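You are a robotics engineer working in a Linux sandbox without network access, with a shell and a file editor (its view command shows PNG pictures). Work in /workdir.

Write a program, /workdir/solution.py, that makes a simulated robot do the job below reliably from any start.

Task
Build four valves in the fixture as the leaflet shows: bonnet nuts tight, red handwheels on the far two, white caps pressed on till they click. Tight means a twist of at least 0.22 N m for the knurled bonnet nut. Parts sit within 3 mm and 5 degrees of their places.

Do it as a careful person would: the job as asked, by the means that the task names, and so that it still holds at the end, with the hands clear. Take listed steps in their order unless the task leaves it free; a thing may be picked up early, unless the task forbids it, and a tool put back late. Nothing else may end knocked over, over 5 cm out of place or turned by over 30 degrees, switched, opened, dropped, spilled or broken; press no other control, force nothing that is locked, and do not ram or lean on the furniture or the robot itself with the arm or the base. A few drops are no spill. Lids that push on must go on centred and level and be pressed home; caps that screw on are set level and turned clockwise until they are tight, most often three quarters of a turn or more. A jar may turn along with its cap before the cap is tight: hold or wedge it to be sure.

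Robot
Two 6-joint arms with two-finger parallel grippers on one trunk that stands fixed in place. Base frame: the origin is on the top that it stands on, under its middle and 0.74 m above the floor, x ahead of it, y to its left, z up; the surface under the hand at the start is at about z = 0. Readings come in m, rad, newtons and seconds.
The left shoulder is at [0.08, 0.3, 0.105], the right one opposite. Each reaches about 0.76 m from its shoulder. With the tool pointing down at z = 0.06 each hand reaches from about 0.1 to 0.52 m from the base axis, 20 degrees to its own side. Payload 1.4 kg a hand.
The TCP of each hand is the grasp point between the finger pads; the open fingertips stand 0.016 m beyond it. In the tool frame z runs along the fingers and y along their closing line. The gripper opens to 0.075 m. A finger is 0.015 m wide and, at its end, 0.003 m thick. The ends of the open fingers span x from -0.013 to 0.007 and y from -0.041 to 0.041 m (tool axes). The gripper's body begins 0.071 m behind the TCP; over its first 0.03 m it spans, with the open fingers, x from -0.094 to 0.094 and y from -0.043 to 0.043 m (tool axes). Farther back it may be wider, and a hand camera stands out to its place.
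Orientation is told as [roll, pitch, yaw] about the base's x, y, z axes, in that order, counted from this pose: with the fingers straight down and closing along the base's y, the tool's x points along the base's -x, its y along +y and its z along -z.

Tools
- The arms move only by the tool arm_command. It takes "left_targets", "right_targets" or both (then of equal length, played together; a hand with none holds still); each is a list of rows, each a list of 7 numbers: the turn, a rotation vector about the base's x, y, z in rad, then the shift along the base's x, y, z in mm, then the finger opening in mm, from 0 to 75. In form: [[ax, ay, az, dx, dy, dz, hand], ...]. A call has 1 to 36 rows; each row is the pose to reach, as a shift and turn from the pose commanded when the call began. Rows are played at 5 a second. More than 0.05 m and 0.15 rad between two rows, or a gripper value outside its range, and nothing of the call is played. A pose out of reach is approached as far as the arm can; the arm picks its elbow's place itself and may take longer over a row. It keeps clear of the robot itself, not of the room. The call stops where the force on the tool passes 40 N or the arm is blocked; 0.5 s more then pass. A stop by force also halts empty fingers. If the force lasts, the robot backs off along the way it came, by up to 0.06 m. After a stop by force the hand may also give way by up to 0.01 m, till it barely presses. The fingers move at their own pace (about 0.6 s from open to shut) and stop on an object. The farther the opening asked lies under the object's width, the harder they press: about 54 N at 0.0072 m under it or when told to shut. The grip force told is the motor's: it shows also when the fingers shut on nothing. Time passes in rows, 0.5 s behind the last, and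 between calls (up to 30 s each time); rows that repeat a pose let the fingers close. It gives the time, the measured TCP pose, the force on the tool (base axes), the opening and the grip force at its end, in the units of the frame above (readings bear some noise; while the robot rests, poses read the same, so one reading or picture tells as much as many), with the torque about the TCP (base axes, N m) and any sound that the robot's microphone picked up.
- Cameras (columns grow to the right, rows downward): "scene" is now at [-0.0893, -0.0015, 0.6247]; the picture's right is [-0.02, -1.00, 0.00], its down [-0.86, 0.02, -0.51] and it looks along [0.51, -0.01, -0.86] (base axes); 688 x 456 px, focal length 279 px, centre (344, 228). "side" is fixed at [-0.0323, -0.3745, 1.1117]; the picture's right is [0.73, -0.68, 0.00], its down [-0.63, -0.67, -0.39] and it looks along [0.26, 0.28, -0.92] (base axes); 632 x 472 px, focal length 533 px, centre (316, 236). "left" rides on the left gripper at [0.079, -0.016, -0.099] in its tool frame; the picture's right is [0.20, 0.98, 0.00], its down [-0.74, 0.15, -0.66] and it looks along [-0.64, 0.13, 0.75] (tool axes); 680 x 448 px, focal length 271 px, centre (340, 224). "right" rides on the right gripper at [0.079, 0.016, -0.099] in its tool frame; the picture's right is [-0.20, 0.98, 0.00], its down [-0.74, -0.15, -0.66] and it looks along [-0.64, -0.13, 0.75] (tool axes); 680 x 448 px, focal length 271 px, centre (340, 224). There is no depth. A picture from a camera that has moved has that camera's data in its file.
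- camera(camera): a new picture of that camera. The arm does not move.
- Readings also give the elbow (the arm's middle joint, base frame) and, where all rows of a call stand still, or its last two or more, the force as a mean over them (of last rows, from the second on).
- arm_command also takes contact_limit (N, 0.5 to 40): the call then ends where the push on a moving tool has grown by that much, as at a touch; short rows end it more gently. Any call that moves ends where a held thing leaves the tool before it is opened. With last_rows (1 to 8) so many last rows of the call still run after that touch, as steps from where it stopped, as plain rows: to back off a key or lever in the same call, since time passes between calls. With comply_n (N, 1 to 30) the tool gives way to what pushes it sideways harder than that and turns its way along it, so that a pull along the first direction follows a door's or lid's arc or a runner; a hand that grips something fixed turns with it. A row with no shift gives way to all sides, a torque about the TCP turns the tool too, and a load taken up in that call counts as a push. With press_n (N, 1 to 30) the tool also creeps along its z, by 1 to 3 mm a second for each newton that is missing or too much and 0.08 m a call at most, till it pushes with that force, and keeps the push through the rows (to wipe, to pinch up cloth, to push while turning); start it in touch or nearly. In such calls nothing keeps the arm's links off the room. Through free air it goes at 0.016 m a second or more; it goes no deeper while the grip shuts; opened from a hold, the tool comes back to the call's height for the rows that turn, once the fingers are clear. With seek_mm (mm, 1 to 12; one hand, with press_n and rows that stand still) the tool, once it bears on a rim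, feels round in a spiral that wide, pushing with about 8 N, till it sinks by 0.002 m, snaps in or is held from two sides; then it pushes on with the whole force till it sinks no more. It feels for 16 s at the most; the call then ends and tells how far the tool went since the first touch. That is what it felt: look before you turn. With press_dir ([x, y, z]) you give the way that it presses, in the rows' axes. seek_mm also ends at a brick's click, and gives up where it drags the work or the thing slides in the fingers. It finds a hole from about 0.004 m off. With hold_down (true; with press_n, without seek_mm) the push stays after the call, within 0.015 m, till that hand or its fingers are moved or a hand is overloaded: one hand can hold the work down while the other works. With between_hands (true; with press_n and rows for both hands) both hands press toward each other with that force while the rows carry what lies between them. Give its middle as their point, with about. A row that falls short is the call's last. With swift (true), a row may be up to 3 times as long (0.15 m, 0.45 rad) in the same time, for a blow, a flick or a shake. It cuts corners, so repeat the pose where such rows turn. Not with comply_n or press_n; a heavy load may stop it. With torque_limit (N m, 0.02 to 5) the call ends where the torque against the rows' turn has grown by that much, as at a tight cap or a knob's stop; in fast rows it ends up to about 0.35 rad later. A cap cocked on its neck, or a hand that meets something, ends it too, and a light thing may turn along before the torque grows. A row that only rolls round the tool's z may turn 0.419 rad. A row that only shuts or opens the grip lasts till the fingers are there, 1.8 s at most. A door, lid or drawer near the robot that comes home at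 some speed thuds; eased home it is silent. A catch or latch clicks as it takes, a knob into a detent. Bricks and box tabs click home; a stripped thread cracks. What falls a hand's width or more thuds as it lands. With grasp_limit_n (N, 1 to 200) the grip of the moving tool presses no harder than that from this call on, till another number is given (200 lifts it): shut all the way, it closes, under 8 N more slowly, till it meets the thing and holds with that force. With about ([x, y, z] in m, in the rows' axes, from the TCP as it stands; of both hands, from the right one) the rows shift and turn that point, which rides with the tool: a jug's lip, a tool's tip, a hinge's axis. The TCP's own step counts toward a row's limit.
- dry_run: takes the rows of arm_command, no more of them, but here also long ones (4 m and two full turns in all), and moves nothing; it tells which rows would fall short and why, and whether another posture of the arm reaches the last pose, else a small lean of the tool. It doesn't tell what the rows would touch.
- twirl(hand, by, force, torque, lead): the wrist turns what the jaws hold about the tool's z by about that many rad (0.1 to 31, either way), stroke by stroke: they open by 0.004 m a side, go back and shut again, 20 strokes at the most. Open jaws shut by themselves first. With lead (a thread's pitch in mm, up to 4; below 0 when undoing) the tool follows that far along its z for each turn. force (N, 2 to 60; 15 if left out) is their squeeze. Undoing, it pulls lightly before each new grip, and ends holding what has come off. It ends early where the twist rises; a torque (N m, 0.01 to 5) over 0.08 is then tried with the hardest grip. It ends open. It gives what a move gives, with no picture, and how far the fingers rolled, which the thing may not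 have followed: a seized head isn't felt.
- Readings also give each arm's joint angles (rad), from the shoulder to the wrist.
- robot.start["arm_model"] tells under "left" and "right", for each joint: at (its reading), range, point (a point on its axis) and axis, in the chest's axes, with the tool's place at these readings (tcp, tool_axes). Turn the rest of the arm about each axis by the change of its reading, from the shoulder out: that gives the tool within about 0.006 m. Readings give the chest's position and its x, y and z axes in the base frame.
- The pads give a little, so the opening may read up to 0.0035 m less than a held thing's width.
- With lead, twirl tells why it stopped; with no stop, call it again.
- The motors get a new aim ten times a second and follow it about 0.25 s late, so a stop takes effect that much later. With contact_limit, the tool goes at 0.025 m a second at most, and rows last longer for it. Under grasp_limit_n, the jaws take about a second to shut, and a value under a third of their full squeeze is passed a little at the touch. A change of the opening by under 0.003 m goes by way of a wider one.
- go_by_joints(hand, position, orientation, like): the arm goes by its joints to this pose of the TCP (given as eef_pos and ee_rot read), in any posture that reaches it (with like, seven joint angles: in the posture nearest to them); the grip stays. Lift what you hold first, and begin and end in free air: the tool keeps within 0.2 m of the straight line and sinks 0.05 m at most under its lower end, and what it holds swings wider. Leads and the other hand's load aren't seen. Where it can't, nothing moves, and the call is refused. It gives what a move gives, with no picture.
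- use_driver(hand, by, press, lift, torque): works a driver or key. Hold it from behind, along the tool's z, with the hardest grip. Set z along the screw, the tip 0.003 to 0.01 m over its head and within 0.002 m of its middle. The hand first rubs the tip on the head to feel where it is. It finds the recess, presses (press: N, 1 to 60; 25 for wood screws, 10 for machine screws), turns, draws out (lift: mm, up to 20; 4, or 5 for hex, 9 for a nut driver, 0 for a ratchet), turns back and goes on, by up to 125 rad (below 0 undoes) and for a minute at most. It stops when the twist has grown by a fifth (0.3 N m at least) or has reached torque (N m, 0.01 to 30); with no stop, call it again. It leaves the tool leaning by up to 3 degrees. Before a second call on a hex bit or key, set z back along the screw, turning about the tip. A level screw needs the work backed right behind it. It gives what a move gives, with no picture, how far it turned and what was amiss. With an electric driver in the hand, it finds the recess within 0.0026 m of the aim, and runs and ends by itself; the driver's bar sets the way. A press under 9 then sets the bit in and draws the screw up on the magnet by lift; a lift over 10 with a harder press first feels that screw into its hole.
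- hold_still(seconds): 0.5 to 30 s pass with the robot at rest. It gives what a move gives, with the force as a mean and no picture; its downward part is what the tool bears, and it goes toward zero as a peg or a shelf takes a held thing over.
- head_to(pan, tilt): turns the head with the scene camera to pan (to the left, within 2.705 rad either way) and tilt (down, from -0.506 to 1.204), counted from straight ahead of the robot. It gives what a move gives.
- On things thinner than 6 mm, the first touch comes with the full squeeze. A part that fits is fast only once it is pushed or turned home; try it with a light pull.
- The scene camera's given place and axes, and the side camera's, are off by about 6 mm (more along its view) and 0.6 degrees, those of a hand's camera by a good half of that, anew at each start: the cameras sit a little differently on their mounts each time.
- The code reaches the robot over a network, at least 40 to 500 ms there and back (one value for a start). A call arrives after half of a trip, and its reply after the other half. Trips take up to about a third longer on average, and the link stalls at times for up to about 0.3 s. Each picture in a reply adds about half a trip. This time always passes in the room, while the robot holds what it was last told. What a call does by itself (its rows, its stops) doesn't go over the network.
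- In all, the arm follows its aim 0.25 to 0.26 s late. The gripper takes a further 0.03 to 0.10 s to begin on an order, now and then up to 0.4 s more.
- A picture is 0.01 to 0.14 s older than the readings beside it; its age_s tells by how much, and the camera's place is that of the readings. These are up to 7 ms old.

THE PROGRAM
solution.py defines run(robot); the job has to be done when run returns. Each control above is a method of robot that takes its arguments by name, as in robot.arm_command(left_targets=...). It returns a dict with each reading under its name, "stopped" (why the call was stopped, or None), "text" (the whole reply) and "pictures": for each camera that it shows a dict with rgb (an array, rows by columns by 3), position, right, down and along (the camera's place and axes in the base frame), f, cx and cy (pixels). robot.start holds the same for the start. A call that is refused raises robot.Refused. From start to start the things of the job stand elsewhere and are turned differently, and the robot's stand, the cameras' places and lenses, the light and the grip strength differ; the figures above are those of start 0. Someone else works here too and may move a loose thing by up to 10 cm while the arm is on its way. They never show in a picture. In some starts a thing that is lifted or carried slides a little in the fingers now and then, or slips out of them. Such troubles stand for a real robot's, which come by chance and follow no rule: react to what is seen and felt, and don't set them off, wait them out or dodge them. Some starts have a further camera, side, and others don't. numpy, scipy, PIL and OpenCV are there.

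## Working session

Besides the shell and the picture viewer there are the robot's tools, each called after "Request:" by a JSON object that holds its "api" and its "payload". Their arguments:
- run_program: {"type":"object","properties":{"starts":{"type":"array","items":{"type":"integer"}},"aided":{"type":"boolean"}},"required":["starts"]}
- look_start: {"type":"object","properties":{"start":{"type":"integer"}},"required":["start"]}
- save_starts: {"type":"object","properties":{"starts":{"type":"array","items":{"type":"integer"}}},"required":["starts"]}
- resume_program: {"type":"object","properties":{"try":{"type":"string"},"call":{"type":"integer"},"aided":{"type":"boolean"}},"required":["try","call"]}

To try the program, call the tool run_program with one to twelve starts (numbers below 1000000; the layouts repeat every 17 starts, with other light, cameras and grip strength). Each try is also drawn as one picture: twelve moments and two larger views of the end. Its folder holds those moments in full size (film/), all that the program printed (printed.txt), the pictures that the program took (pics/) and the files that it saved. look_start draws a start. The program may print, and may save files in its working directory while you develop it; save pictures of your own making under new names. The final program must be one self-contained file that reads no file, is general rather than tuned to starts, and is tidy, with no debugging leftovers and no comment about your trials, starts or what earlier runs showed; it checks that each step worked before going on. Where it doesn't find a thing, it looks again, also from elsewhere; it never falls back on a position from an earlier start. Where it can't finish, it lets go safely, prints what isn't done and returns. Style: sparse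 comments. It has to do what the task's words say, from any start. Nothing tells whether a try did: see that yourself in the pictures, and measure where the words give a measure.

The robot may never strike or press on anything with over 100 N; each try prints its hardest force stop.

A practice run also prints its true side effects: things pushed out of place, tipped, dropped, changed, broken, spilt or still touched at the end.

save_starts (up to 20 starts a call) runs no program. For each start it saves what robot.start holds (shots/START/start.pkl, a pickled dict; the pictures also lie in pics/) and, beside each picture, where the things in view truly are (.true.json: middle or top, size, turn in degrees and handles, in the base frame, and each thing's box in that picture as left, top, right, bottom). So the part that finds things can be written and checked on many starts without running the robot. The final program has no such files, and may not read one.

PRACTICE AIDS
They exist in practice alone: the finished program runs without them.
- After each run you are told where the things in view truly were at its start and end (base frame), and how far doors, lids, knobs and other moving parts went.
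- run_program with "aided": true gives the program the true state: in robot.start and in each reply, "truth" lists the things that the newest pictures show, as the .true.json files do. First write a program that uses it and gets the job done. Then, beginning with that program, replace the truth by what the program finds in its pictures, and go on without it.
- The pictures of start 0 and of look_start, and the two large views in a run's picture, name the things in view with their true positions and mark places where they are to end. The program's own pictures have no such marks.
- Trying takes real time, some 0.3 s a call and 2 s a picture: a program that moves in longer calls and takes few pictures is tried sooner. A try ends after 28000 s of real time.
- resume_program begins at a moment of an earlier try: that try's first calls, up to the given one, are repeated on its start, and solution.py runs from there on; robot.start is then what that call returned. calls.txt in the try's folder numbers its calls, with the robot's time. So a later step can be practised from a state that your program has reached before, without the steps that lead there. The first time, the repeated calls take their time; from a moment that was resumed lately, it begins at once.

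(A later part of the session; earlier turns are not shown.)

```bash
cd /workdir; cat src/a_kin.py src/b_vis.py
```

```text
"""Builds four three-way valves in the fixture: bodies, spindles, bonnet nuts, handwheels, caps."""
import contextlib
import itertools
import re

import cv2
import numpy as np
from scipy.optimize import least_squares
from scipy.spatial.transform import Rotation

from dbg import dbg, snap, checkpoint  # DEV
cv2.setNumThreads(1)

# ---------------------------------------------------------------- geometry and kinematics

UP = np.array([0.0, 0.0, 1.0])
DOWN = np.diag([-1.0, 1.0, -1.0])
BASES = {"left": np.array([0.06, 0.3, 0.105]), "right": np.array([0.06, -0.3, 0.105])}
LINKS = np.array([[0.02, 0, 0], [0, 0, 0.264], [0.245, 0, 0.06], [0, 0, -0.074], [0, 0, 0], [-0.044, 0, -0.1663]])
AXES = np.eye(3)[[2, 1, 1, 1, 0, 2]]
LOW = np.array([-2.58, -1.536, -1.536, -3.107, -1.536, -2.059])
HIGH = np.array([2.58, 2.059, 1.483, -0.035, 1.536, 2.059])


def unit(v):
    return v / np.maximum(np.linalg.norm(v, axis=-1, keepdims=True), 1e-12)


def turn(vector):
    return Rotation.from_rotvec(vector).as_matrix()


def turn_of(matrix):
    return Rotation.from_matrix(matrix).as_rotvec()


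def rot_z(angle):
    c, s = np.cos(angle), np.sin(angle)
    return np.array([[c, -s, 0], [s, c, 0], [0, 0, 1.0]])


def rot_y(angle):
    c, s = np.cos(angle), np.sin(angle)
    return np.array([[c, 0, s], [0, 1.0, 0], [-s, 0, c]])


def pose(R=np.eye(3), p=(0, 0, 0)):
    T = np.eye(4)
    T[:3, :3], T[:3, 3] = R, p
    return T


def poses(R, p):
    T = np.tile(np.eye(4), (len(R), 1, 1))
    T[:, :3, :3], T[:, :3, 3] = R, p
    return T


def inv(T):
    return pose(T[:3, :3].T, -T[:3, :3].T @ T[:3, 3])


def apply(T, points):
    return np.asarray(points) @ T[:3, :3].T + T[:3, 3]


def lifted(T, height):
    return pose(p=UP * height) @ T


def moved(T, twist, pivot):
    R = turn(twist[:3])
    return pose(R, pivot - R @ pivot + twist[3:]) @ T


def tilt_of(T):
    return np.arccos(np.clip(T[2, 2], -1, 1))


def heading(v):
    return np.arctan2(v[1], v[0])


def gap(a, b):
    return np.linalg.norm(np.asarray(a)[..., :2] - np.asarray(b)[..., :2], axis=-1)


def between(A, B, count):
    change, shift = turn_of(B[:3, :3] @ A[:3, :3].T), B[:3, 3] - A[:3, 3]
    return [pose(turn(change * t) @ A[:3, :3], A[:3, 3] + shift * t) for t in np.arange(1, count + 1) / count]


def chain(side, postures):
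    """Tool poses and joint places for rows of joint angles."""
    R, points = np.eye(3), [np.tile(BASES[side], (len(postures), 1))]
    for angles, axis, link in zip(np.transpose(postures), AXES, LINKS):
        R = R @ turn(angles[:, None] * axis)
        points.append(points[-1] + R @ link)
    return poses(R @ DOWN, points[-1]), np.stack(points, 1)


def inverse(side, T):
    """Joint angles, elbow up, for one or many tool poses; NaN beyond the arm's length."""
    R = T[..., :3, :3] @ DOWN
    w = T[..., :3, 3] - R @ LINKS[5] - BASES[side]
    q1 = np.arctan2(w[..., 1], w[..., 0])
    c, s = np.cos(q1)[..., None], np.sin(q1)[..., None]
    outward, sideways = c * R[..., 0, :] + s * R[..., 1, :], c * R[..., 1, :] - s * R[..., 0, :]
    pitch = np.arctan2(outward[..., 2], R[..., 2, 2])
    x = np.hypot(w[..., 0], w[..., 1]) - 0.02 + 0.074 * np.sin(pitch)
    z = w[..., 2] + 0.074 * np.cos(pitch)
    upper, fore, span = 0.264, np.hypot(0.245, 0.06), np.hypot(x, z)
    span = np.where((span > 0.08) & (span < upper + fore), span, np.nan)
    q2 = np.arctan2(x, z) - np.arccos((upper ** 2 + span ** 2 - fore ** 2) / (2 * upper * span))
    q3 = np.arctan2(x - upper * np.sin(q2), z - upper * np.cos(q2)) - np.arctan2(0.245, 0.06) - q2
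    return np.stack([q1, q2, q3, pitch - q2 - q3, -np.arcsin(np.clip(sideways[..., 2], -1, 1)),
                     np.arctan2(sideways[..., 0], sideways[..., 1])], -1)


def slack(q):
    """How far a posture keeps from the joints' ends and from the stretched elbow (rad)."""
    ends = np.minimum(q - LOW, HIGH - q).min(-1)
    return np.nan_to_num(np.minimum(ends, (q[..., 2] + 1.15) / 4), nan=-1.0)


# ---------------------------------------------------------------- models of the fixture, the parts and the hand

PLATE_TOP = 0.0142
NESTS = np.array([[0.048, 0.055], [0.048, -0.055], [-0.048, 0.055], [-0.048, -0.055]])
PLATE = np.array([[-0.1029, -0.1041, 0], [0.0794, 0.1041, PLATE_TOP]])
LUGS = np.array([[-0.026, -0.126, 0], [0.003, 0.126, 0.008]])
BLOCKS = np.array([[[x + cx - dx, y + s * cy - dy, PLATE_TOP], [x + cx + dx, y + s * cy + dy, PLATE_TOP + 0.011]]
                   for x, y in NESTS for s in (-1, 1)
                   for cx, cy, dx, dy in ((-0.02115, 0.02165, 0.00887, 0.00936), (0.0158, 0.0235, 0.0035, 0.0085))])
FINGER = np.array([[-24.8, 0, -8.1], [-5.8, 0, 15.3], [4.9, 0.1, 15.6], [5.8, 2.6, 15.7], [6.5, 7.2, -12.6],
                   [7.9, 23.3, -54.8]]) / 1000


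def corners(box):
    return np.array(list(itertools.product(*np.transpose(box))))


def points_along(a, b, count, sign):
    """Edge rows: point, tangent, and +1 or -1 if the left side is brighter or darker (0: unknown)."""
    a, b = np.asarray(a), np.asarray(b)
    return np.c_[np.linspace(a, b, count + 2)[1:-1], np.tile([*unit(b - a), sign], (count, 1))]


def all_block_edges():
    """Edge rows, each with a face that must look at the eye and one that must look away."""
    rows, normals = [], np.array([[0, 1, 0], [-1, 0, 0], [0, -1, 0], [1, 0, 0], [0, 1, 0]])
    for (x0, y0, z0), (x1, y1, z1) in BLOCKS:
        ring = [(x1, y1), (x0, y1), (x0, y0), (x1, y0), (x1, y1)]
        for a, b, face, following in zip(ring, ring[1:], normals, normals[1:]):
            count = 5 if gap(a, b) > 0.012 else 2
            for start, end, n, front, back in (((*a, z1), (*b, z1), count, UP, -UP), ((*a, z0), (*b, z0), count, face, -UP),
                                               ((*b, z0), (*b, z1), 2, face, following), ((*b, z1), (*b, z0), 2, following, face)):
                rows.append(np.c_[points_along(start, end, n, 1), np.tile([*front, *back], (n, 1))])
    return np.vstack(rows)


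BLOCK_EDGES = all_block_edges()


def block_edges(eye):
    toward = eye - BLOCK_EDGES[:, :3]
    return BLOCK_EDGES[((toward * BLOCK_EDGES[:, 7:10]).sum(1) > 0) & ((toward * BLOCK_EDGES[:, 10:]).sum(1) < 0)]


def open_finger_edges(width):
    outlines = [((FINGER + [0, width / 2, 0]) * [1, s, 1], s) for s in (1, -1)]
    return np.vstack([points_along(a, b, count, s) for outline, s in outlines
                      for a, b, count in zip(outline, outline[1:], (14, 5, 2, 10, 12))])


def hand_hulls(width):
    tip = np.vstack([FINGER[:5], [[0.0065, 0, -0.0126], [-0.028, 0.007, -0.0126], [-0.0058, 0.0026, 0.0153]]])
    root = np.vstack([corners([[-0.028, 0, -0.0126], [0.0065, 0.0072, -0.0126]]),
                      corners([[-0.07, 0, -0.075], [0.008, 0.027, -0.06]])])
    rail = corners([[-0.094, -0.05 - width / 4, -0.15], [0.01, 0.05 + width / 4, -0.06]])
    return [(hull + [0, width / 2, 0]) * [1, s, 1] for hull in (tip, root) for s in (1, -1)] + [rail]


def hand_balls(width, camera):
    """Balls (x, y, z, radius) in the tool frame that fill the fingers, the gripper and its camera."""
    finger = [(x, y, z, y) for y, z, xs in ((1.6, 14.2, (-6, -1, 4.5)), (2.4, 6, (-12, -4, 4)), (3.2, -4, (-20, -8, 3)),
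                                            (4.5, -16, (-28, -13, 2)), (7.5, -30, (-36, -18, 0)),
                                            (11, -47, (-46, -25, -3)), (14, -66, (-60, -33, -6))) for x in xs]
    finger = np.array(finger) / 1000 + [0, width / 2, 0, 0]
    body = [(x, y, -88, 17) for x in (-77, -44, -10) for y in (-32, 0, 32)]
    body += [(-44, 0, z, 42) for z in (-125, -166)] + [(35, 0, -125, 22), (86, 1000 * camera[1], -108, 27)]
    return np.vstack([finger, finger * [1, -1, 1, 1], np.array(body) / 1000])


class Shape:
    """A part, in mm: cylinders (axis, radius, from, to), circular marks (axis, radius, height, contrast sign),
    and the height and diameter at which it is gripped."""

    def __init__(self, cylinders, marks, grip, width):
        self.cylinders = [(np.roll(np.eye(3), 2 - axis, 0), r / 1000, a / 1000, b / 1000) for axis, r, a, b in cylinders]
        self.marks = np.vstack([self.circle(np.roll(np.eye(3), 2 - axis, 0), r / 1000, z / 1000, sign, 16 + 4 * int(r / 2))
                                for axis, r, z, sign in marks])
        self.grip, self.width = grip / 1000, width / 1000
        self.hulls = [np.vstack([self.circle(A, r, z, 0, 20)[:, :3] for z in (a, b)]) for A, r, a, b in self.cylinders]
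        self.points = np.vstack(self.hulls)
        self.foot, self.top = self.points[:, 2].min(), self.points[:, 2].max()
        self.middle, self.radius = UP * (self.foot + self.top) / 2, gap(self.points, (0, 0)).max()

    @staticmethod
    def circle(A, radius, z, sign, count):
        angles = np.arange(count) * 2 * np.pi / count
        c, s = np.cos(angles), np.sin(angles)
        return np.c_[np.c_[radius * c, radius * s, z + 0 * c] @ A, np.c_[-s, c, 0 * c] @ A, sign + 0 * c]

    def hides(self, points, eye):
        hidden = np.zeros(len(points), bool)
        for A, radius, z0, z1 in self.cylinders:
            p, d = points @ A.T, unit(eye - points) @ A.T + 1e-9
            a, b = (d[:, :2] ** 2).sum(1), (p[:, :2] * d[:, :2]).sum(1)
            half = np.sqrt(np.maximum(b ** 2 - a * ((p[:, :2] ** 2).sum(1) - (radius - 1e-4) ** 2), 0))
            ends = np.sort((np.array([z0 + 1e-4, z1 - 1e-4]) - p[:, 2:]) / d[:, 2:], 1)
            enter, leave = np.maximum((-b - half) / a, ends[:, 0]), np.minimum((-b + half) / a, ends[:, 1])
            hidden |= leave > np.maximum(enter, 0)
        return hidden

    def edges(self, eye):
        rows = [self.marks]
        for A, radius, z0, z1 in self.cylinders:
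            x, y, _ = A @ eye
            if np.hypot(x, y) > 2 * radius and z1 - z0 > 0.012 and radius < 0.02:
                for s in (1, -1):
                    angle = np.arctan2(y, x) + s * np.arccos(radius / np.hypot(x, y))
                    side = radius * (np.cos(angle) * A[0] + np.sin(angle) * A[1])
                    rows.append(points_along(side + z0 * A[2], side + z1 * A[2], int((z1 - z0) / 0.0018), 0))
        rows = np.vstack(rows)
        return rows[~self.hides(rows[:, :3], eye)]

    def distance(self, points):
        nearest = np.inf
        for A, radius, z0, z1 in self.cylinders:
            p = points @ A.T
            out, over = np.hypot(p[..., 0], p[..., 1]) - radius, np.maximum(z0 - p[..., 2], p[..., 2] - z1)
            nearest = np.minimum(nearest, np.hypot(np.maximum(out, 0), np.maximum(over, 0)) + np.minimum(np.maximum(out, over), 0))
        return nearest

    def resting(self, R, place, level=0.0):
        """The pose with this orientation whose middle is over the place and that touches the level."""
        return pose(R, [*(place[:2] - (R @ self.middle)[:2]), level - (self.points @ R[2]).min()])


WHEEL = Shape([(2, 22, 0, 13.1), (2, 9.3, 13.1, 13.9)],
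              [(2, 17.2, 13.1, -1), (2, 9.3, 13.9, 1), (2, 4.4, 13.9, -1), (2, 4.4, 0, 1)], 12, 45)
SHAPES = {
    "body": Shape([(1, 10.55, -24, 24), (1, 11.5, -38.1, -24), (1, 11.5, 24, 38.1), (0, 10.55, -22.5, 0), (0, 11.5, -36.8, -22.5),
                   (2, 13.9, 0, 37.4), (2, 12.8, 37.4, 38.6), (2, 6, -12.4, -9)],
                  [(1, 6.7, -38.1, 0), (1, 6.7, 38.1, 0), (0, 6.7, -36.8, 0)] + [(2, 10.2, 38.6, -1)] * 2, 34, 28),
    "spindle": Shape([(2, 9.1, 0, 21.5), (2, 13.1, 21.5, 23.6), (2, 6.3, 23.6, 40), (2, 3.9, 40, 61.6), (2, 2.7, 61.6, 64)],
                     [(2, 13.1, 23.6, 0), (2, 6.0, 40, 0), (2, 3.9, 61.6, 0), (2, 2.7, 64, 0)], 37, 12.6),
    "nut": Shape([(2, 17.9, 0, 15.3), (2, 10.8, 15.3, 18)],
                 [(2, 17.9, 15.3, 0), (2, 10.2, 18, 0), (2, 7.1, 18, 0), (2, 14.3, 0, 0)], 12.5, 36.5),
    "red wheel": WHEEL,
    "blue wheel": WHEEL,
    "cap": Shape([(2, 7.5, 0, 1), (2, 8.5, 1, 13.2), (2, 3, 13.2, 14.4)], [(2, 8.5, 13.2, 0), (2, 8.5, 1, 0), (2, 4.2, 0, 1)], 13, 17),
}

# ---------------------------------------------------------------- pictures


def sample(image, pixels, how=cv2.INTER_LINEAR):
    pixels = np.clip(pixels, -9999, 9999).astype(np.float32)
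    if pixels.ndim == 2:
        return sample(image, pixels[None], how)[0] if len(pixels) else image[0, :0]
    return cv2.remap(image, pixels[..., 0], pixels[..., 1], how)


def disc(radius):
    return cv2.getStructuringElement(cv2.MORPH_ELLIPSE, (2 * radius + 1,) * 2)


def grid(reach, step, axes=np.eye(3)[:2]):
    ticks = np.arange(-round(reach / step), round(reach / step) + 1) * step
    return np.array(list(itertools.product(ticks, repeat=len(axes)))) @ axes


class View:
    def __init__(self, picture):
        self.rgb = np.ascontiguousarray(picture["rgb"])
        self.f, self.centre = picture["f"], np.array([picture["cx"], picture["cy"]]) - 0.5
        axes = np.array([picture["right"], picture["down"], picture["along"]]).T
        self.T = pose(turn(turn_of(axes)), picture["position"])
        self.soft = cv2.GaussianBlur(self.rgb.astype(np.float32), (0, 0), 0.7)
        light = np.log(cv2.GaussianBlur(self.soft, (0, 0), 1.0) + 20)
        self.slopes = [cv2.Sobel(light, -1, 1, 0) / 8, cv2.Sobel(light, -1, 0, 1) / 8]
        self.free = np.zeros(self.rgb.shape[:2], np.uint8)
        self.free[3:-3, 3:-3] = 1

    def project(self, points):
        local = (points - self.T[:3, 3]) @ self.T[:3, :3]
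        return local[..., :2] / np.maximum(local[..., 2:], 0.004) * self.f + self.centre

    def on_level(self, pixels, z):
        flat = (np.asarray(pixels, float) - self.centre) / self.f
        rays = np.concatenate([flat, np.ones_like(flat[..., :1])], -1) @ self.T[:3, :3].T
        return self.T[:3, 3] + rays * (z - self.T[2, 3]) / np.minimum(rays[..., 2:], -0.01)

    def cover(self, hulls, grow=0):
        mask = np.zeros_like(self.free)
        for hull in hulls:
            depth = (hull - self.T[:3, 3]) @ self.T[:3, 2] - 0.02
            front = depth > 0
            if front.any():
                share = depth[front, None] / (depth[front, None] - depth[~front])
                cuts = hull[front, None] + share[..., None] * (hull[~front] - hull[front, None])
                pixels = self.project(np.vstack([hull[front], cuts.reshape(-1, 3)]))
                cv2.fillConvexPoly(mask, cv2.convexHull((pixels * 16).astype(np.int32)), 1, shift=4)
        return cv2.dilate(mask, disc(grow)) if grow else mask

    def without(self, hulls, grow=3):
        return self.free & (1 - self.cover(hulls, grow))

    def colours(self):
        """Masks by hue, measured against the green mat so that a colour cast cancels."""
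        light = np.log(cv2.GaussianBlur(self.soft, (0, 0), 0.6) + 8)
        red, blue = light[..., 0] - light[..., 1], light[..., 2] - light[..., 1]
        green = (red < -0.1) & (blue < 0) & (red + blue < -0.28) & (red + blue > -0.55)
        mat = [np.median(c[green][::7]) for c in (red, blue, light[..., 1])] if green.sum() > 3000 else (-0.24, -0.14, 4.8)
        red, blue, bright = red - mat[0], blue - mat[1], light.min(2) - mat[2]
        masks = {"red": (red > 0.65) & (blue > -0.2), "blue": (blue > 0.38) & (red < 0.02)}
        masks["mat"] = (red + 0.4 * blue < 0.11) & (np.abs(blue) < 0.15) & (bright > -1.3)
        masks["brass"] = (red - blue > 0.3) & (blue < -0.07) & (red > 0.07) & ~masks["red"]
        glint = (bright > 0.25) & (blue < 0.6 * red) & ~masks["mat"]
        for _ in range(8):
            masks["brass"] |= glint & (cv2.dilate(masks["brass"].astype(np.uint8), disc(1)) > 0)
        coloured = cv2.dilate((masks["red"] | masks["blue"] | masks["brass"]).astype(np.uint8), disc(2)) > 0
        masks["grey"] = ~(masks["mat"] | coloured)
        masks["white"], masks["dark"] = masks["grey"] & (bright > 0.1), bright < -0.7
        masks["slate"] = masks["grey"] & (blue - 0.4 * red > 0.06)
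        return {name: mask.astype(np.uint8) for name, mask in masks.items()}


def shown_edges(view, edges, T, free):
    rows = edges(apply(inv(T), view.T[:3, 3]))
    points = apply(T, rows[:, :3])
    pixels = view.project(points)
    along = unit(view.project(points + rows[:, 3:6] @ T[:3, :3].T * 1e-5) - pixels)
    keep = sample(free, pixels, cv2.INTER_NEAREST) > 0
    return points[keep], pixels[keep], (along[:, ::-1] * [1, -1])[keep], rows[keep, 6]


def best_shift(view, edges, T, shifts, free):
    """The model's pose under the shift that lays most of its edges on edges of the picture, and that share."""
    points, _, normals, signs = shown_edges(view, edges, T, np.ones_like(free))
    if len(points) < 10:
        return T, 0.0
    step = 1 + len(points) // 200
    pixels, (nx, ny), signs = view.project(points[::step] + shifts[:, None]), normals[::step].T[:, :, None], signs[::step]
    gx, gy = (sample(slope, pixels) for slope in view.slopes)
    across = gx * nx + gy * ny
    strength = np.where(signs == 0, (across ** 2).sum(2), np.maximum(across.sum(2) * signs, 0) ** 2 / 3)
    match = (strength / ((gx ** 2 + gy ** 2).sum(2) + 0.04 ** 2)) ** 2
    seen = sample(free, pixels, cv2.INTER_NEAREST)
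    scores = (match * seen).sum(1) / (seen.sum(1) + 0.1 * seen.shape[1])
    return pose(p=shifts[scores.argmax()]) @ T, scores.max()


def nearest_edges(view, pixels, normals, signs, reach):
    """Offset along each normal to the likeliest edge of the picture, and that edge's contrast."""
    steps = np.arange(-reach - 0.75, reach + 0.76, 0.25)
    profile = sample(view.soft, pixels[:, None] + normals[:, None] * steps[:, None], cv2.INTER_CUBIC)
    jump = profile[:, 4:] - profile[:, :-4]
    strength = np.where(signs[:, None] == 0, np.linalg.norm(jump, axis=2), jump.sum(2) * signs[:, None] / 3 ** 0.5)
    before, here, after, steps = strength[:, :-2], strength[:, 1:-1], strength[:, 2:], steps[3:-3]
    peaks = np.where((here >= before) & (here > after) & (here > 4), here, 0)
    k = (np.arange(len(pixels)), (np.sqrt(peaks) * np.exp(-0.5 * (steps / reach) ** 2)).argmax(1))
    bend = np.minimum(before[k] - 2 * here[k] + after[k], -1e-6)
    return steps[k[1]] + 0.25 * np.clip(0.5 * (before[k] - after[k]) / bend, -1, 1), peaks[k]


def fit_edges(view, edges, expected, spread, free, start=None, pivot=None, reaches=(4, 3, 2, 1.5, 1.5)):
    """The pose near the expected one (spread: turn and shift about the pivot) that lays a model's edges on the
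    picture's, with the share and the number of edge points that fit."""
    pivot = expected[:3, 3] if pivot is None else pivot
    change = np.eye(4) if start is None else start @ inv(expected)
    twist, prior = np.r_[turn_of(change[:3, :3]), apply(change, pivot) - pivot], np.diag(1 / np.square(spread))
    for reach in reaches:
        points, pixels, normals, signs = shown_edges(view, edges, moved(expected, twist, pivot), free)
        if len(points) < 10:
            return expected, 0.0, 0
        offsets, contrast = nearest_edges(view, pixels, normals, signs, reach)
        slope = ((view.project(points + np.eye(3)[:, None] * 1e-5) - pixels) * normals).sum(2).T / 1e-5
        J, step = np.c_[np.cross(points - pivot - twist[3:], slope), slope], np.zeros(6)
        for scale in np.geomspace(reach, max(0.45, reach / 4), 5):
            weights = 2 * contrast ** 2 / (contrast ** 2 + 12.0 ** 2) / (1 + ((offsets - J @ step) / scale) ** 2) ** 2
            step = np.linalg.solve(J.T @ (J * weights[:, None]) + prior, J.T @ (weights * offsets) - prior @ twist)
        twist = np.r_[turn_of(turn(step[:3]) @ turn(twist[:3])), twist[3:] + step[3:]]
    good = (np.abs(offsets - J @ step) < 0.7) & (contrast > 5)
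    return moved(expected, twist, pivot), good.mean(), good.sum()


def find_pattern(view, image, boxes, surround):
    """Where, seen from above, the image is highest on the boxes' tops and low round them; and how well that matches."""
    cell = 0.003
    xs, ys = np.arange(-0.1, 0.8, cell), np.arange(-0.85, 0.85, cell)
    level = np.full((len(xs), len(ys)), 0.75 * boxes[0, 1, 2] + 0.25 * boxes[0, 0, 2])
    plan = sample(image.astype(np.float32), view.project(np.stack([*np.meshgrid(xs, ys, indexing="ij"), level], -1)))
    plan += np.random.default_rng(0).normal(0, 0.02, plan.shape).astype(np.float32) - cv2.GaussianBlur(plan, (0, 0), surround)
    patch, best = grid(40 * cell, cell, np.eye(2)).reshape(81, 81, 1, 2), (None, -1.0)
    for yaw in np.radians(np.arange(-90, 91, 3.0)):
        local = patch @ rot_z(yaw)[:2, :2]
        pattern = ((local > boxes[:, 0, :2] - 0.001) & (local < boxes[:, 1, :2] + 0.001)).all(3).any(2).astype(np.float32)
        pattern = cv2.GaussianBlur(pattern, (0, 0), 0.7) - cv2.GaussianBlur(pattern, (0, 0), surround)
        _, score, _, (j, i) = cv2.minMaxLoc(cv2.matchTemplate(plan, pattern, cv2.TM_CCOEFF_NORMED))
        if score > best[1]:
            best = pose(rot_z(yaw), [xs[i + 40], ys[j + 40], 0]), score
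    return best
```

```bash
cd /workdir; cat src/c_bench.py src/e_survey.py
```

```text
# ---------------------------------------------------------------- what stands on the bench

HUES = {"body": "grey", "spindle": "brass", "nut": "brass", "red wheel": "red", "blue wheel": "blue", "cap": "grey"}
ON_TABLE = [0.01, 0.01, 0.1, 0.01, 0.01, 0.002]
RACK = np.array([[-0.102, -0.023, 0], [0.102, 0.023, 0.021]])
LEAFLET = np.array([[0, -0.215, 0], [0.12, 0.215, 0.31]])
PRINT = np.array([[0.004, -0.208, 0], [0.01, 0.208, 0.31]])
POST = np.array([[0.008, 0, 0], [-0.1, 0, 0.54]])
POST_FOOT = np.array([[-0.048, -0.048, 0], [0.048, 0.048, 0.05]])
ARM_FOOT = np.array([[-0.036, -0.102, 0], [0.036, 0.102, 0.015]])


class Thing:
    def __init__(self, kind, T, merit=0.0, eye=None):
        self.kind, self.shape, self.T, self.merit = kind, SHAPES[kind], T, merit
        self.eye = self.middle + UP if eye is None else eye
        self.origin, self.failures, self.fast = T, 0, False

    @property
    def middle(self):
        return apply(self.T, self.shape.middle)

    @property
    def upright(self):
        return tilt_of(self.T) < 0.35

    def hulls(self):
        return [apply(self.T, hull) for hull in self.shape.hulls]


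def ways_to_lie(kind):
    """Orientations in which a part comes to rest: the usual ones, then those of a part that has fallen."""
    yaws = [rot_z(yaw) for yaw in np.radians(np.arange(0, 360, 15))]
    if kind == "body":
        return yaws, [R @ side for R in yaws for side in (rot_y(1.5), rot_y(-2.35), turn([2.35, 0, 0]), turn([-2.35, 0, 0]))]
    if kind == "spindle":
        return yaws[:1], [R @ rot_y(lean) for R in yaws for lean in (1.38, 1.8)]
    return yaws[:1], [R @ rot_y(np.pi / 2) for R in yaws[:12]]


def match_outline(view, shape, R, level, blob, origin, free):
    """Rests the shape on a level under a blob; gives the overlap of the two outlines and the pose."""
    middle = np.argwhere(blob).mean(0)[::-1] + origin
    height = level + (R @ shape.middle)[2] - (shape.points @ R[2]).min()
    aim = view.on_level(middle, height)
    T, overlap = shape.resting(R, aim, level), 0.0
    for last in (False, True):
        drawn = np.zeros_like(blob)
        for pixels in (view.project(apply(T, shape.points)) - origin).reshape(len(shape.hulls), -1, 2):
            cv2.fillConvexPoly(drawn, cv2.convexHull((np.clip(pixels, -999, 999) * 16).astype(np.int32)), 1, shift=4)
        whole = drawn.sum()
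        drawn &= free
        if drawn.sum() < 0.55 * whole + 1:
            return 0.0, T
        overlap = (drawn & blob).sum() / (drawn | blob).sum() * (drawn.sum() / whole) ** 0.3
        if not last:
            T = pose(p=aim - view.on_level(np.argwhere(drawn).mean(0)[::-1] + origin, height)) @ T
    return overlap, T


def refit(view, shape, T, spread, free, axes=np.eye(3)):
    """Fits a part's edges near a pose, with the spread of turns and shifts given in the axes. Gives the pose, the share
    of its edges that fit, and the weight of that evidence."""
    frame, camera = pose(axes), view.T
    T, view.T = inv(frame) @ T, inv(frame) @ camera
    pixel = np.linalg.norm(T[:3, 3] - view.T[:3, 3]) / view.f
    shifts = grid(2, min(1, 1.2 * pixel / max(spread[3:])), np.diag(spread[3:])[np.argsort(spread[3:])[1:]])
    start, _ = best_shift(view, shape.edges, T, shifts, free)
    T, share, count = fit_edges(view, shape.edges, T, spread, free, start, apply(T, UP * shape.grip), (3, 2, 1.5, 1.5))
    view.T = camera
    return frame @ T, share * min(1, count / 20), count * (1 - 0.55 / max(share, 0.1))


def sharpen(view, shape, T, free, play=0.003, rise=0.0015):
    """Refines the pose of a resting part; it may be turned a little, lean in the rack or be upside down."""
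    pixel = np.linalg.norm(T[:3, 3] - view.T[:3, 3]) / view.f
    turns, lean = [], 0.007
    if shape is SHAPES["body"]:
        turns = np.outer([-0.08, 0.08, -0.16, 0.16], UP)
    elif shape is SHAPES["spindle"] and 0.08 - 25 * T[2, 3] < tilt_of(T) < 0.5:
        turns, lean = grid(0.14, 0.14), 0.05
    guesses = [(T, 0)] + [(moved(T, np.r_[vector, 0, 0, 0], T[:3, 3]), 3) for vector in turns]
    if shape.top < 0.02 and pixel < 0.0009:
        guesses += [(T @ pose(rot_y(np.pi), 2 * shape.middle), 6 * T[2, 2])]
    fits = [(refit(view, shape, guess, [lean, lean, 0.07, play, play, rise], free), doubt) for guess, doubt in guesses]
    return max(fits, key=lambda fit: fit[0][2] - fit[1])[0][:2]


def identify(view, kinds, level, blob, origin, free):
    """The part that explains a blob best, or None."""
    window = free[origin[1]:origin[1] + blob.shape[0], origin[0]:origin[0] + blob.shape[1]]
    best = (0.0, None)
    for fallen in (0, 1):
        tried = [(*match_outline(view, SHAPES[kind], R, level(kind), blob, origin, window), kind)
                 for kind in kinds for R in ways_to_lie(kind)[fallen]]
        for overlap, T, kind in sorted(tried, key=lambda t: -t[0])[:2]:
            if overlap > 0.5:
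                pixel = np.linalg.norm(T[:3, 3] - view.T[:3, 3]) / view.f
                T, share = sharpen(view, SHAPES[kind], T, free, 0.002 + pixel, 0.002) if pixel < 0.0015 else (T, 0.55)
                score = overlap + 0.5 * share - (0.04 + 70 * pixel) * fallen
                if score > best[0] and overlap + 0.5 * share > 0.85 + 0.05 * fallen:
                    best = score, Thing(kind, T, score - 250 * pixel, view.T[:3, 3])
        if best[0] > 1.15:
            break
    return best[1]


def box_distance(points, box):
    beyond = np.maximum(box[0] - points, points - box[1])
    return np.linalg.norm(np.maximum(beyond, 0), axis=-1) + np.minimum(beyond.max(-1), 0)


def rod_distance(points, a, b):
    along = np.clip(((points - a) * (b - a)).sum(-1) / ((b - a) ** 2).sum(-1), 0, 1)
    return np.linalg.norm(points - a - along[..., None] * (b - a), axis=-1)


def arm_rods(joints):
    """An arm's links as (end, end, radius), from its joint places."""
    foot = joints[..., 0, :] * [1, 1, 0]
    links = ((1, 2, 0.042), (2, 3, 0.045), (3, 4, 0.045), (4, 6, 0.09))
    return [(foot, joints[..., 0, :], 0.043)] + [(joints[..., i, :], joints[..., j, :], radius) for i, j, radius in links]


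class Bench:
    def __init__(self, fixture):
        self.fixture = fixture
        self.leaflet = self.rack = None
        self.loose, self.built, self.arms = [], [[] for _ in NESTS], []

    def stand(self):
        """Where the robot's base frame lies in the bench's."""
        return pose(p=np.mean([arm.foot() for arm in self.arms], 0) - [BASES["left"][0], 0, 0])

    def boxes(self):
        blocks = np.array([BLOCKS[:, 0].min(0), BLOCKS[:, 1].max(0)])
        boxes = {"plate": (self.fixture, PLATE), "lugs": (self.fixture, LUGS), "blocks": (self.fixture, blocks),
                 "leaflet": (self.leaflet, LEAFLET), "print": (self.leaflet, PRINT), "rack": (self.rack, RACK),
                 "post": (self.stand(), POST_FOOT), **{arm.side: (pose(p=arm.foot()), ARM_FOOT) for arm in self.arms}}
        return {name: (T, box) for name, (T, box) in boxes.items() if T is not None}

    def hulls(self, names, margin=0.004):
        return [apply(T, corners(box + [[-margin], [margin]])) for name, (T, box) in self.boxes().items() if name in names]

    def post(self):
        return *apply(self.stand(), POST), 0.028

    def mounted(self):
        return [thing for stack in self.built for thing in stack]

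    def level(self, place, kind):
        """The height of what a part would stand on here; a spindle sinks into the rack."""
        in_rack = (0.005, 0.002) if kind == "spindle" else (0.02, -0.006)
        for T, box, height, margin in ((self.rack, RACK, *in_rack), (self.fixture, PLATE, PLATE_TOP, -0.006)):
            if T is not None and box_distance(apply(inv(T), place)[:2], box[:, :2]) < margin:
                return height
        return 0.0

    def distance(self, points, ignore=()):
        """Distance of points from everything on the bench but the table and the robot, up to 0.1 m."""
        nearest = np.full(points.shape[:-1], 0.1)
        for T, box in self.boxes().values():
            nearest = np.minimum(nearest, box_distance(apply(inv(T), points), box))
        for thing in self.loose + self.mounted():
            near = np.abs(points - thing.middle).max(-1) < 0.11
            if thing not in ignore and near.any():
                nearest[near] = np.minimum(nearest[near], thing.shape.distance(apply(inv(thing.T), points[near])))
        return nearest

    def robot_hulls(self, view):
        ball = unit(grid(1, 1, np.eye(3)))
        rods = [rod for arm in self.arms for rod in arm_rods(arm.joint_places(arm.q))]
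        rods = [(a, b, r) for a, b, r in rods if rod_distance(view.T[:3, 3], a, b) > r + 0.05] + [self.post()]
        loads = [hull for arm in self.arms for hull in arm.load_hulls()]
        return [np.vstack([a + ball * r, b + ball * r]) for a, b, r in rods] + loads

    def note_leaflet(self, view):
        white = view.colours()["white"] & view.without(self.robot_hulls(view))
        for contour in sorted(cv2.findContours(white, cv2.RETR_EXTERNAL, cv2.CHAIN_APPROX_SIMPLE)[0], key=cv2.contourArea)[:-4:-1]:
            ring = view.on_level(cv2.approxPolyDP(cv2.convexHull(contour), 4, True)[:, 0], 0)
            edges = [(a, b) for a, b in zip(ring, np.roll(ring, 1, 0)) if 0.36 < abs(a[1] - b[1]) < gap(a, b) < 0.5]
            if edges:
                a, b = sorted(min(edges, key=lambda e: e[0][0] + e[1][0]), key=lambda p: p[1])
                if 0.3 < a[0] < 0.9:
                    self.leaflet = pose(rot_z(np.arctan2(a[0] - b[0], b[1] - a[1])) @ rot_y(0.55), (a + b) / 2 - [0.008, 0, 0])
                    return

    def note_rack(self, view):
        masks = view.colours()
        clear = view.without(self.hulls(self.boxes(), 0) + self.robot_hulls(view))
        clear &= 1 - cv2.morphologyEx(1 - masks["mat"], cv2.MORPH_OPEN, disc(20))
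        rack, score = find_pattern(view, clear * (masks["slate"] + masks["grey"] - masks["white"]), RACK[None], 12)
        self.rack = rack if score > 0.55 else None

    def note(self, view, around=None):
        """Brings the list of loose parts up to date with a picture; gives the parts that it shows."""
        masks = view.colours()
        built = [hull for thing in self.mounted() for hull in thing.hulls()]
        clear = view.without(self.hulls(["print"], 0) + self.robot_hulls(view) + built, 2)
        bare = clear & view.without(self.hulls(set(self.boxes()) - {"rack"}), 1)
        for thing in list(self.loose):
            drawn = view.cover(thing.hulls())
            close = np.linalg.norm(thing.middle - view.T[:3, 3]) < 0.4
            if close and sample(clear, view.project(thing.shape.points), cv2.INTER_NEAREST).mean() > 0.7:
                if (drawn & clear & masks[HUES[thing.kind]]).sum() < 0.1 * (drawn & clear).sum():
                    self.loose.remove(thing)
        seen = [thing for hue in ("brass", "red", "blue", "grey")
                for thing in self.parts_in(view, hue, masks, bare if hue == "grey" else clear, around)]
        return [self.merge(thing, around is not None) for thing in seen]

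    def parts_in(self, view, hue, masks, free, around):
        mask = cv2.morphologyEx(masks[hue] & free, cv2.MORPH_CLOSE, disc(5 if hue == "brass" else 1)) & (1 - masks["mat"] | masks["dark"])
        mask = cv2.morphologyEx(cv2.morphologyEx(mask, cv2.MORPH_CLOSE, disc(1)), cv2.MORPH_OPEN, disc(1))
        for contour in cv2.findContours(mask, cv2.RETR_EXTERNAL, cv2.CHAIN_APPROX_NONE)[0]:
            x, y, w, h = cv2.boundingRect(contour)
            place = view.on_level([x + w / 2, y + h / 2], 0.012)
            rays = unit(view.on_level(contour[::2, 0], 0.012) - view.T[:3, 3])
            size = np.linalg.norm(np.ptp(rays, axis=0)) * np.linalg.norm(place - view.T[:3, 3])
            kinds = [kind for kind, shape in SHAPES.items()
                     if HUES[kind] == hue and 0.4 < size / np.linalg.norm(np.ptp(shape.points, axis=0)) < 1.4]
            if (not kinds or rays[:, 2].mean() > -0.35 or min(gap(place, base) for base in BASES.values()) > 0.75
                    or place[0] < -0.1 or (around is not None and gap(place, around) > 0.13)):
                continue
            origin = np.maximum([x - w // 2 - 4, y - h // 2 - 4], 0)
            window = np.s_[origin[1]:y + h + h // 2 + 4, origin[0]:x + w + w // 2 + 4]
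            blob = cv2.drawContours(np.zeros_like(mask), [contour], 0, 1, -1)[window] & free[window]
            if hue == "grey" and (blob & masks["white"][window]).sum() < (0.03 if "body" in kinds else 0.15) * blob.sum():
                continue
            place = view.on_level([x + w / 2, y + h / 2], 0.03)
            thing = identify(view, kinds, lambda kind: self.level(place, kind), blob, origin, free)
            if thing:
                yield thing

    def merge(self, new, fresh):
        """Two sightings are of one part if the line of sight of the poorer passes through the better."""
        for old in sorted(self.loose, key=lambda old: gap(old.middle, new.middle)):
            poorer, better = sorted((old, new), key=lambda thing: thing.merit)
            radius = max(old.shape.radius, new.shape.radius)
            in_line = rod_distance(better.middle, poorer.eye, poorer.middle) < 0.008 + radius and poorer.merit < 0.85
            if HUES[old.kind] == HUES[new.kind] and gap(old.middle, new.middle) < (0.04 if in_line else 0.008) + radius:
                fragment = new.shape.radius < old.shape.radius / 2
                if new.merit > old.merit - 0.25 * fresh + 0.6 * fragment:
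                    old.kind, old.shape, old.T, old.merit, old.eye = new.kind, new.shape, new.T, new.merit, new.eye
                return old
        self.loose.append(new)
        return new


# ---------------------------------------------------------------- first look round


def blocks_in_view(arm, T):
    """For tool poses, how many of the fixture's blocks the hand's camera sees beside the fingers."""
    cameras = T @ arm.mount
    local = np.einsum("nji,nbj->nbi", cameras[:, :3, :3], apply(arm.bench.fixture, BLOCKS.mean(1)) - cameras[:, None, :3, 3])
    u, v = np.abs(local[..., 0] / local[..., 2]), local[..., 1] / local[..., 2]
    return ((local[..., 2] > 0) & (u < 1.15) & (v > -0.76) & (v < np.minimum(u - 0.35, 0.3))).sum(1)


def lookout(bearing, reach=0.0, roll=0.0):
    """A posture with the hand high over the bench."""
    return np.array([bearing, reach - 0.2, 0.32 - 1.3 * reach, -0.2, 0, roll])


def head_view(robot, pan, tilt):
    robot.head_to(pan=float(pan), tilt=tilt)
    return View(robot.camera(camera="scene")["pictures"]["scene"])


def open_bench(robot, arms):
    """Swings both arms aside, high over the parts, and finds the fixture and the leaflet with the head's camera."""
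    for arm in arms:
        up, high, aside = arm.raised(arm.q, 0.15), lookout(arm.q[0]), lookout(arm.rest[0] / 2)
        arm.play(np.vstack([np.linspace(arm.q, up, 3)[1:], np.linspace(up, high, 7)[1:]]), 0.075)
        fits = [arm.fit_mount()]
        for q in (aside, arm.rest):
            arm.play(np.linspace(arm.q, q, 8)[1:])
            if max(fit[0] for fit in fits) < 0.85:
                fits.append(arm.fit_mount())
        arm.mount = max(fits, key=lambda fit: fit[0])[1]
    for pan in (0, 0.6, -0.6):
        view = head_view(robot, pan, 0.95)
        fixture, score = find_pattern(view, np.log(view.soft.min(2) + 15), BLOCKS, 5)
        if score > 0.5:
            break
    else:
        raise Trouble("the fixture is not in sight")
    view = head_view(robot, np.arctan2(fixture[1, 3], fixture[0, 3] + 0.3), 0.85)
    start, _ = best_shift(view, block_edges, fixture, grid(0.012, 0.002), view.free)
    bench = Bench(fit_edges(view, block_edges, start, [1e-5, 1e-5, 0.03, 0.01, 0.01, 1e-6], view.free, reaches=(1.5, 1.5))[0])
    bench.arms = arms
    for arm in arms:
        arm.bench = bench
    bench.note_leaflet(view)
    bench.note_rack(view)
    bench.note(view)
    return bench


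def look_round(robot, bench):
    for pan in (-0.6, 0.6, 0):
        bench.note(head_view(robot, pan, 1.15))


def visit(arm, q, opening=None):
    """Goes to a posture for a look, if there is room; tells whether it did."""
    if np.min(arm.room([q], arm.width)) > 0.025:
        with contextlib.suppress(NoWay):
            arm.travel(q, opening)
            return True
    return False


def calibrate(arm):
    """Shows the fixture to the hand's camera in postures that differ as much as may be, and learns the arm's errors."""
    low, high = [-2, -0.3, -0.9, -0.5, -0.3, -1.7], [2, 0.8, 0.5, -0.1, 0.3, 1.7]
    postures = np.random.default_rng(1).uniform(low, high, (6000, 6))
    T = arm.true_poses(postures)[0]
    distance = gap((T @ arm.mount)[:, :3, 3], arm.bench.fixture[:3, 3])
    good = (T[:, 2, 3] > 0.125) & (T[:, 2, 3] < 0.21) & (T[:, 2, 2] < -0.9) & (T[:, 0, 3] > 0.12)
    good &= blocks_in_view(arm, T) >= 11
    postures = postures[good][np.argsort(distance[good])[:150]]
    postures = postures[np.min(arm.room(postures, 0.075), 0) > 0.045]
    chosen = [postures[0]]
    while len(chosen) < 10:
        apart = np.linalg.norm((postures[:, None] - np.array(chosen)) * [2, 1, 1, 2, 2, 1], axis=2).min(1)
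        chosen.append(postures[apart.argmax()])
    for q in sorted(chosen[:6], key=lambda q: -arm.outward * (q[0] + q[5])) + chosen[6:]:
        if len(arm.sightings) == 6:
            break
        camera = arm.sight_fixture(arm.look(), rough=True) if visit(arm, q, 0.01) else None
        if camera is not None:
            arm.learn(camera)
    if len(arm.sightings) < 3:
        raise Trouble(f"the {arm.side} hand's camera does not find the fixture")


def sweep(arm, reach=0.0, roll=1.3):
    """Looks over one arm's side of the bench with its hand's camera."""
    for bearing in np.linspace(-1.25, 1.7, 7):
        if visit(arm, lookout(arm.outward * bearing, reach, -arm.outward * roll), 0.01):
            arm.bench.note(arm.look())
    arm.park()


def look_near(arm, place):
    """Looks at a place from high up and from two sides."""
    base = BASES[arm.side]
    bearing = np.clip(heading(place - base) * arm.outward, -1.25, 2) * arm.outward
    for roll in (1.3, -1.3):
        if visit(arm, lookout(bearing, np.clip(4 * (gap(place, base) - 0.28), 0, 0.8), roll)):
            arm.bench.note(arm.look())
```

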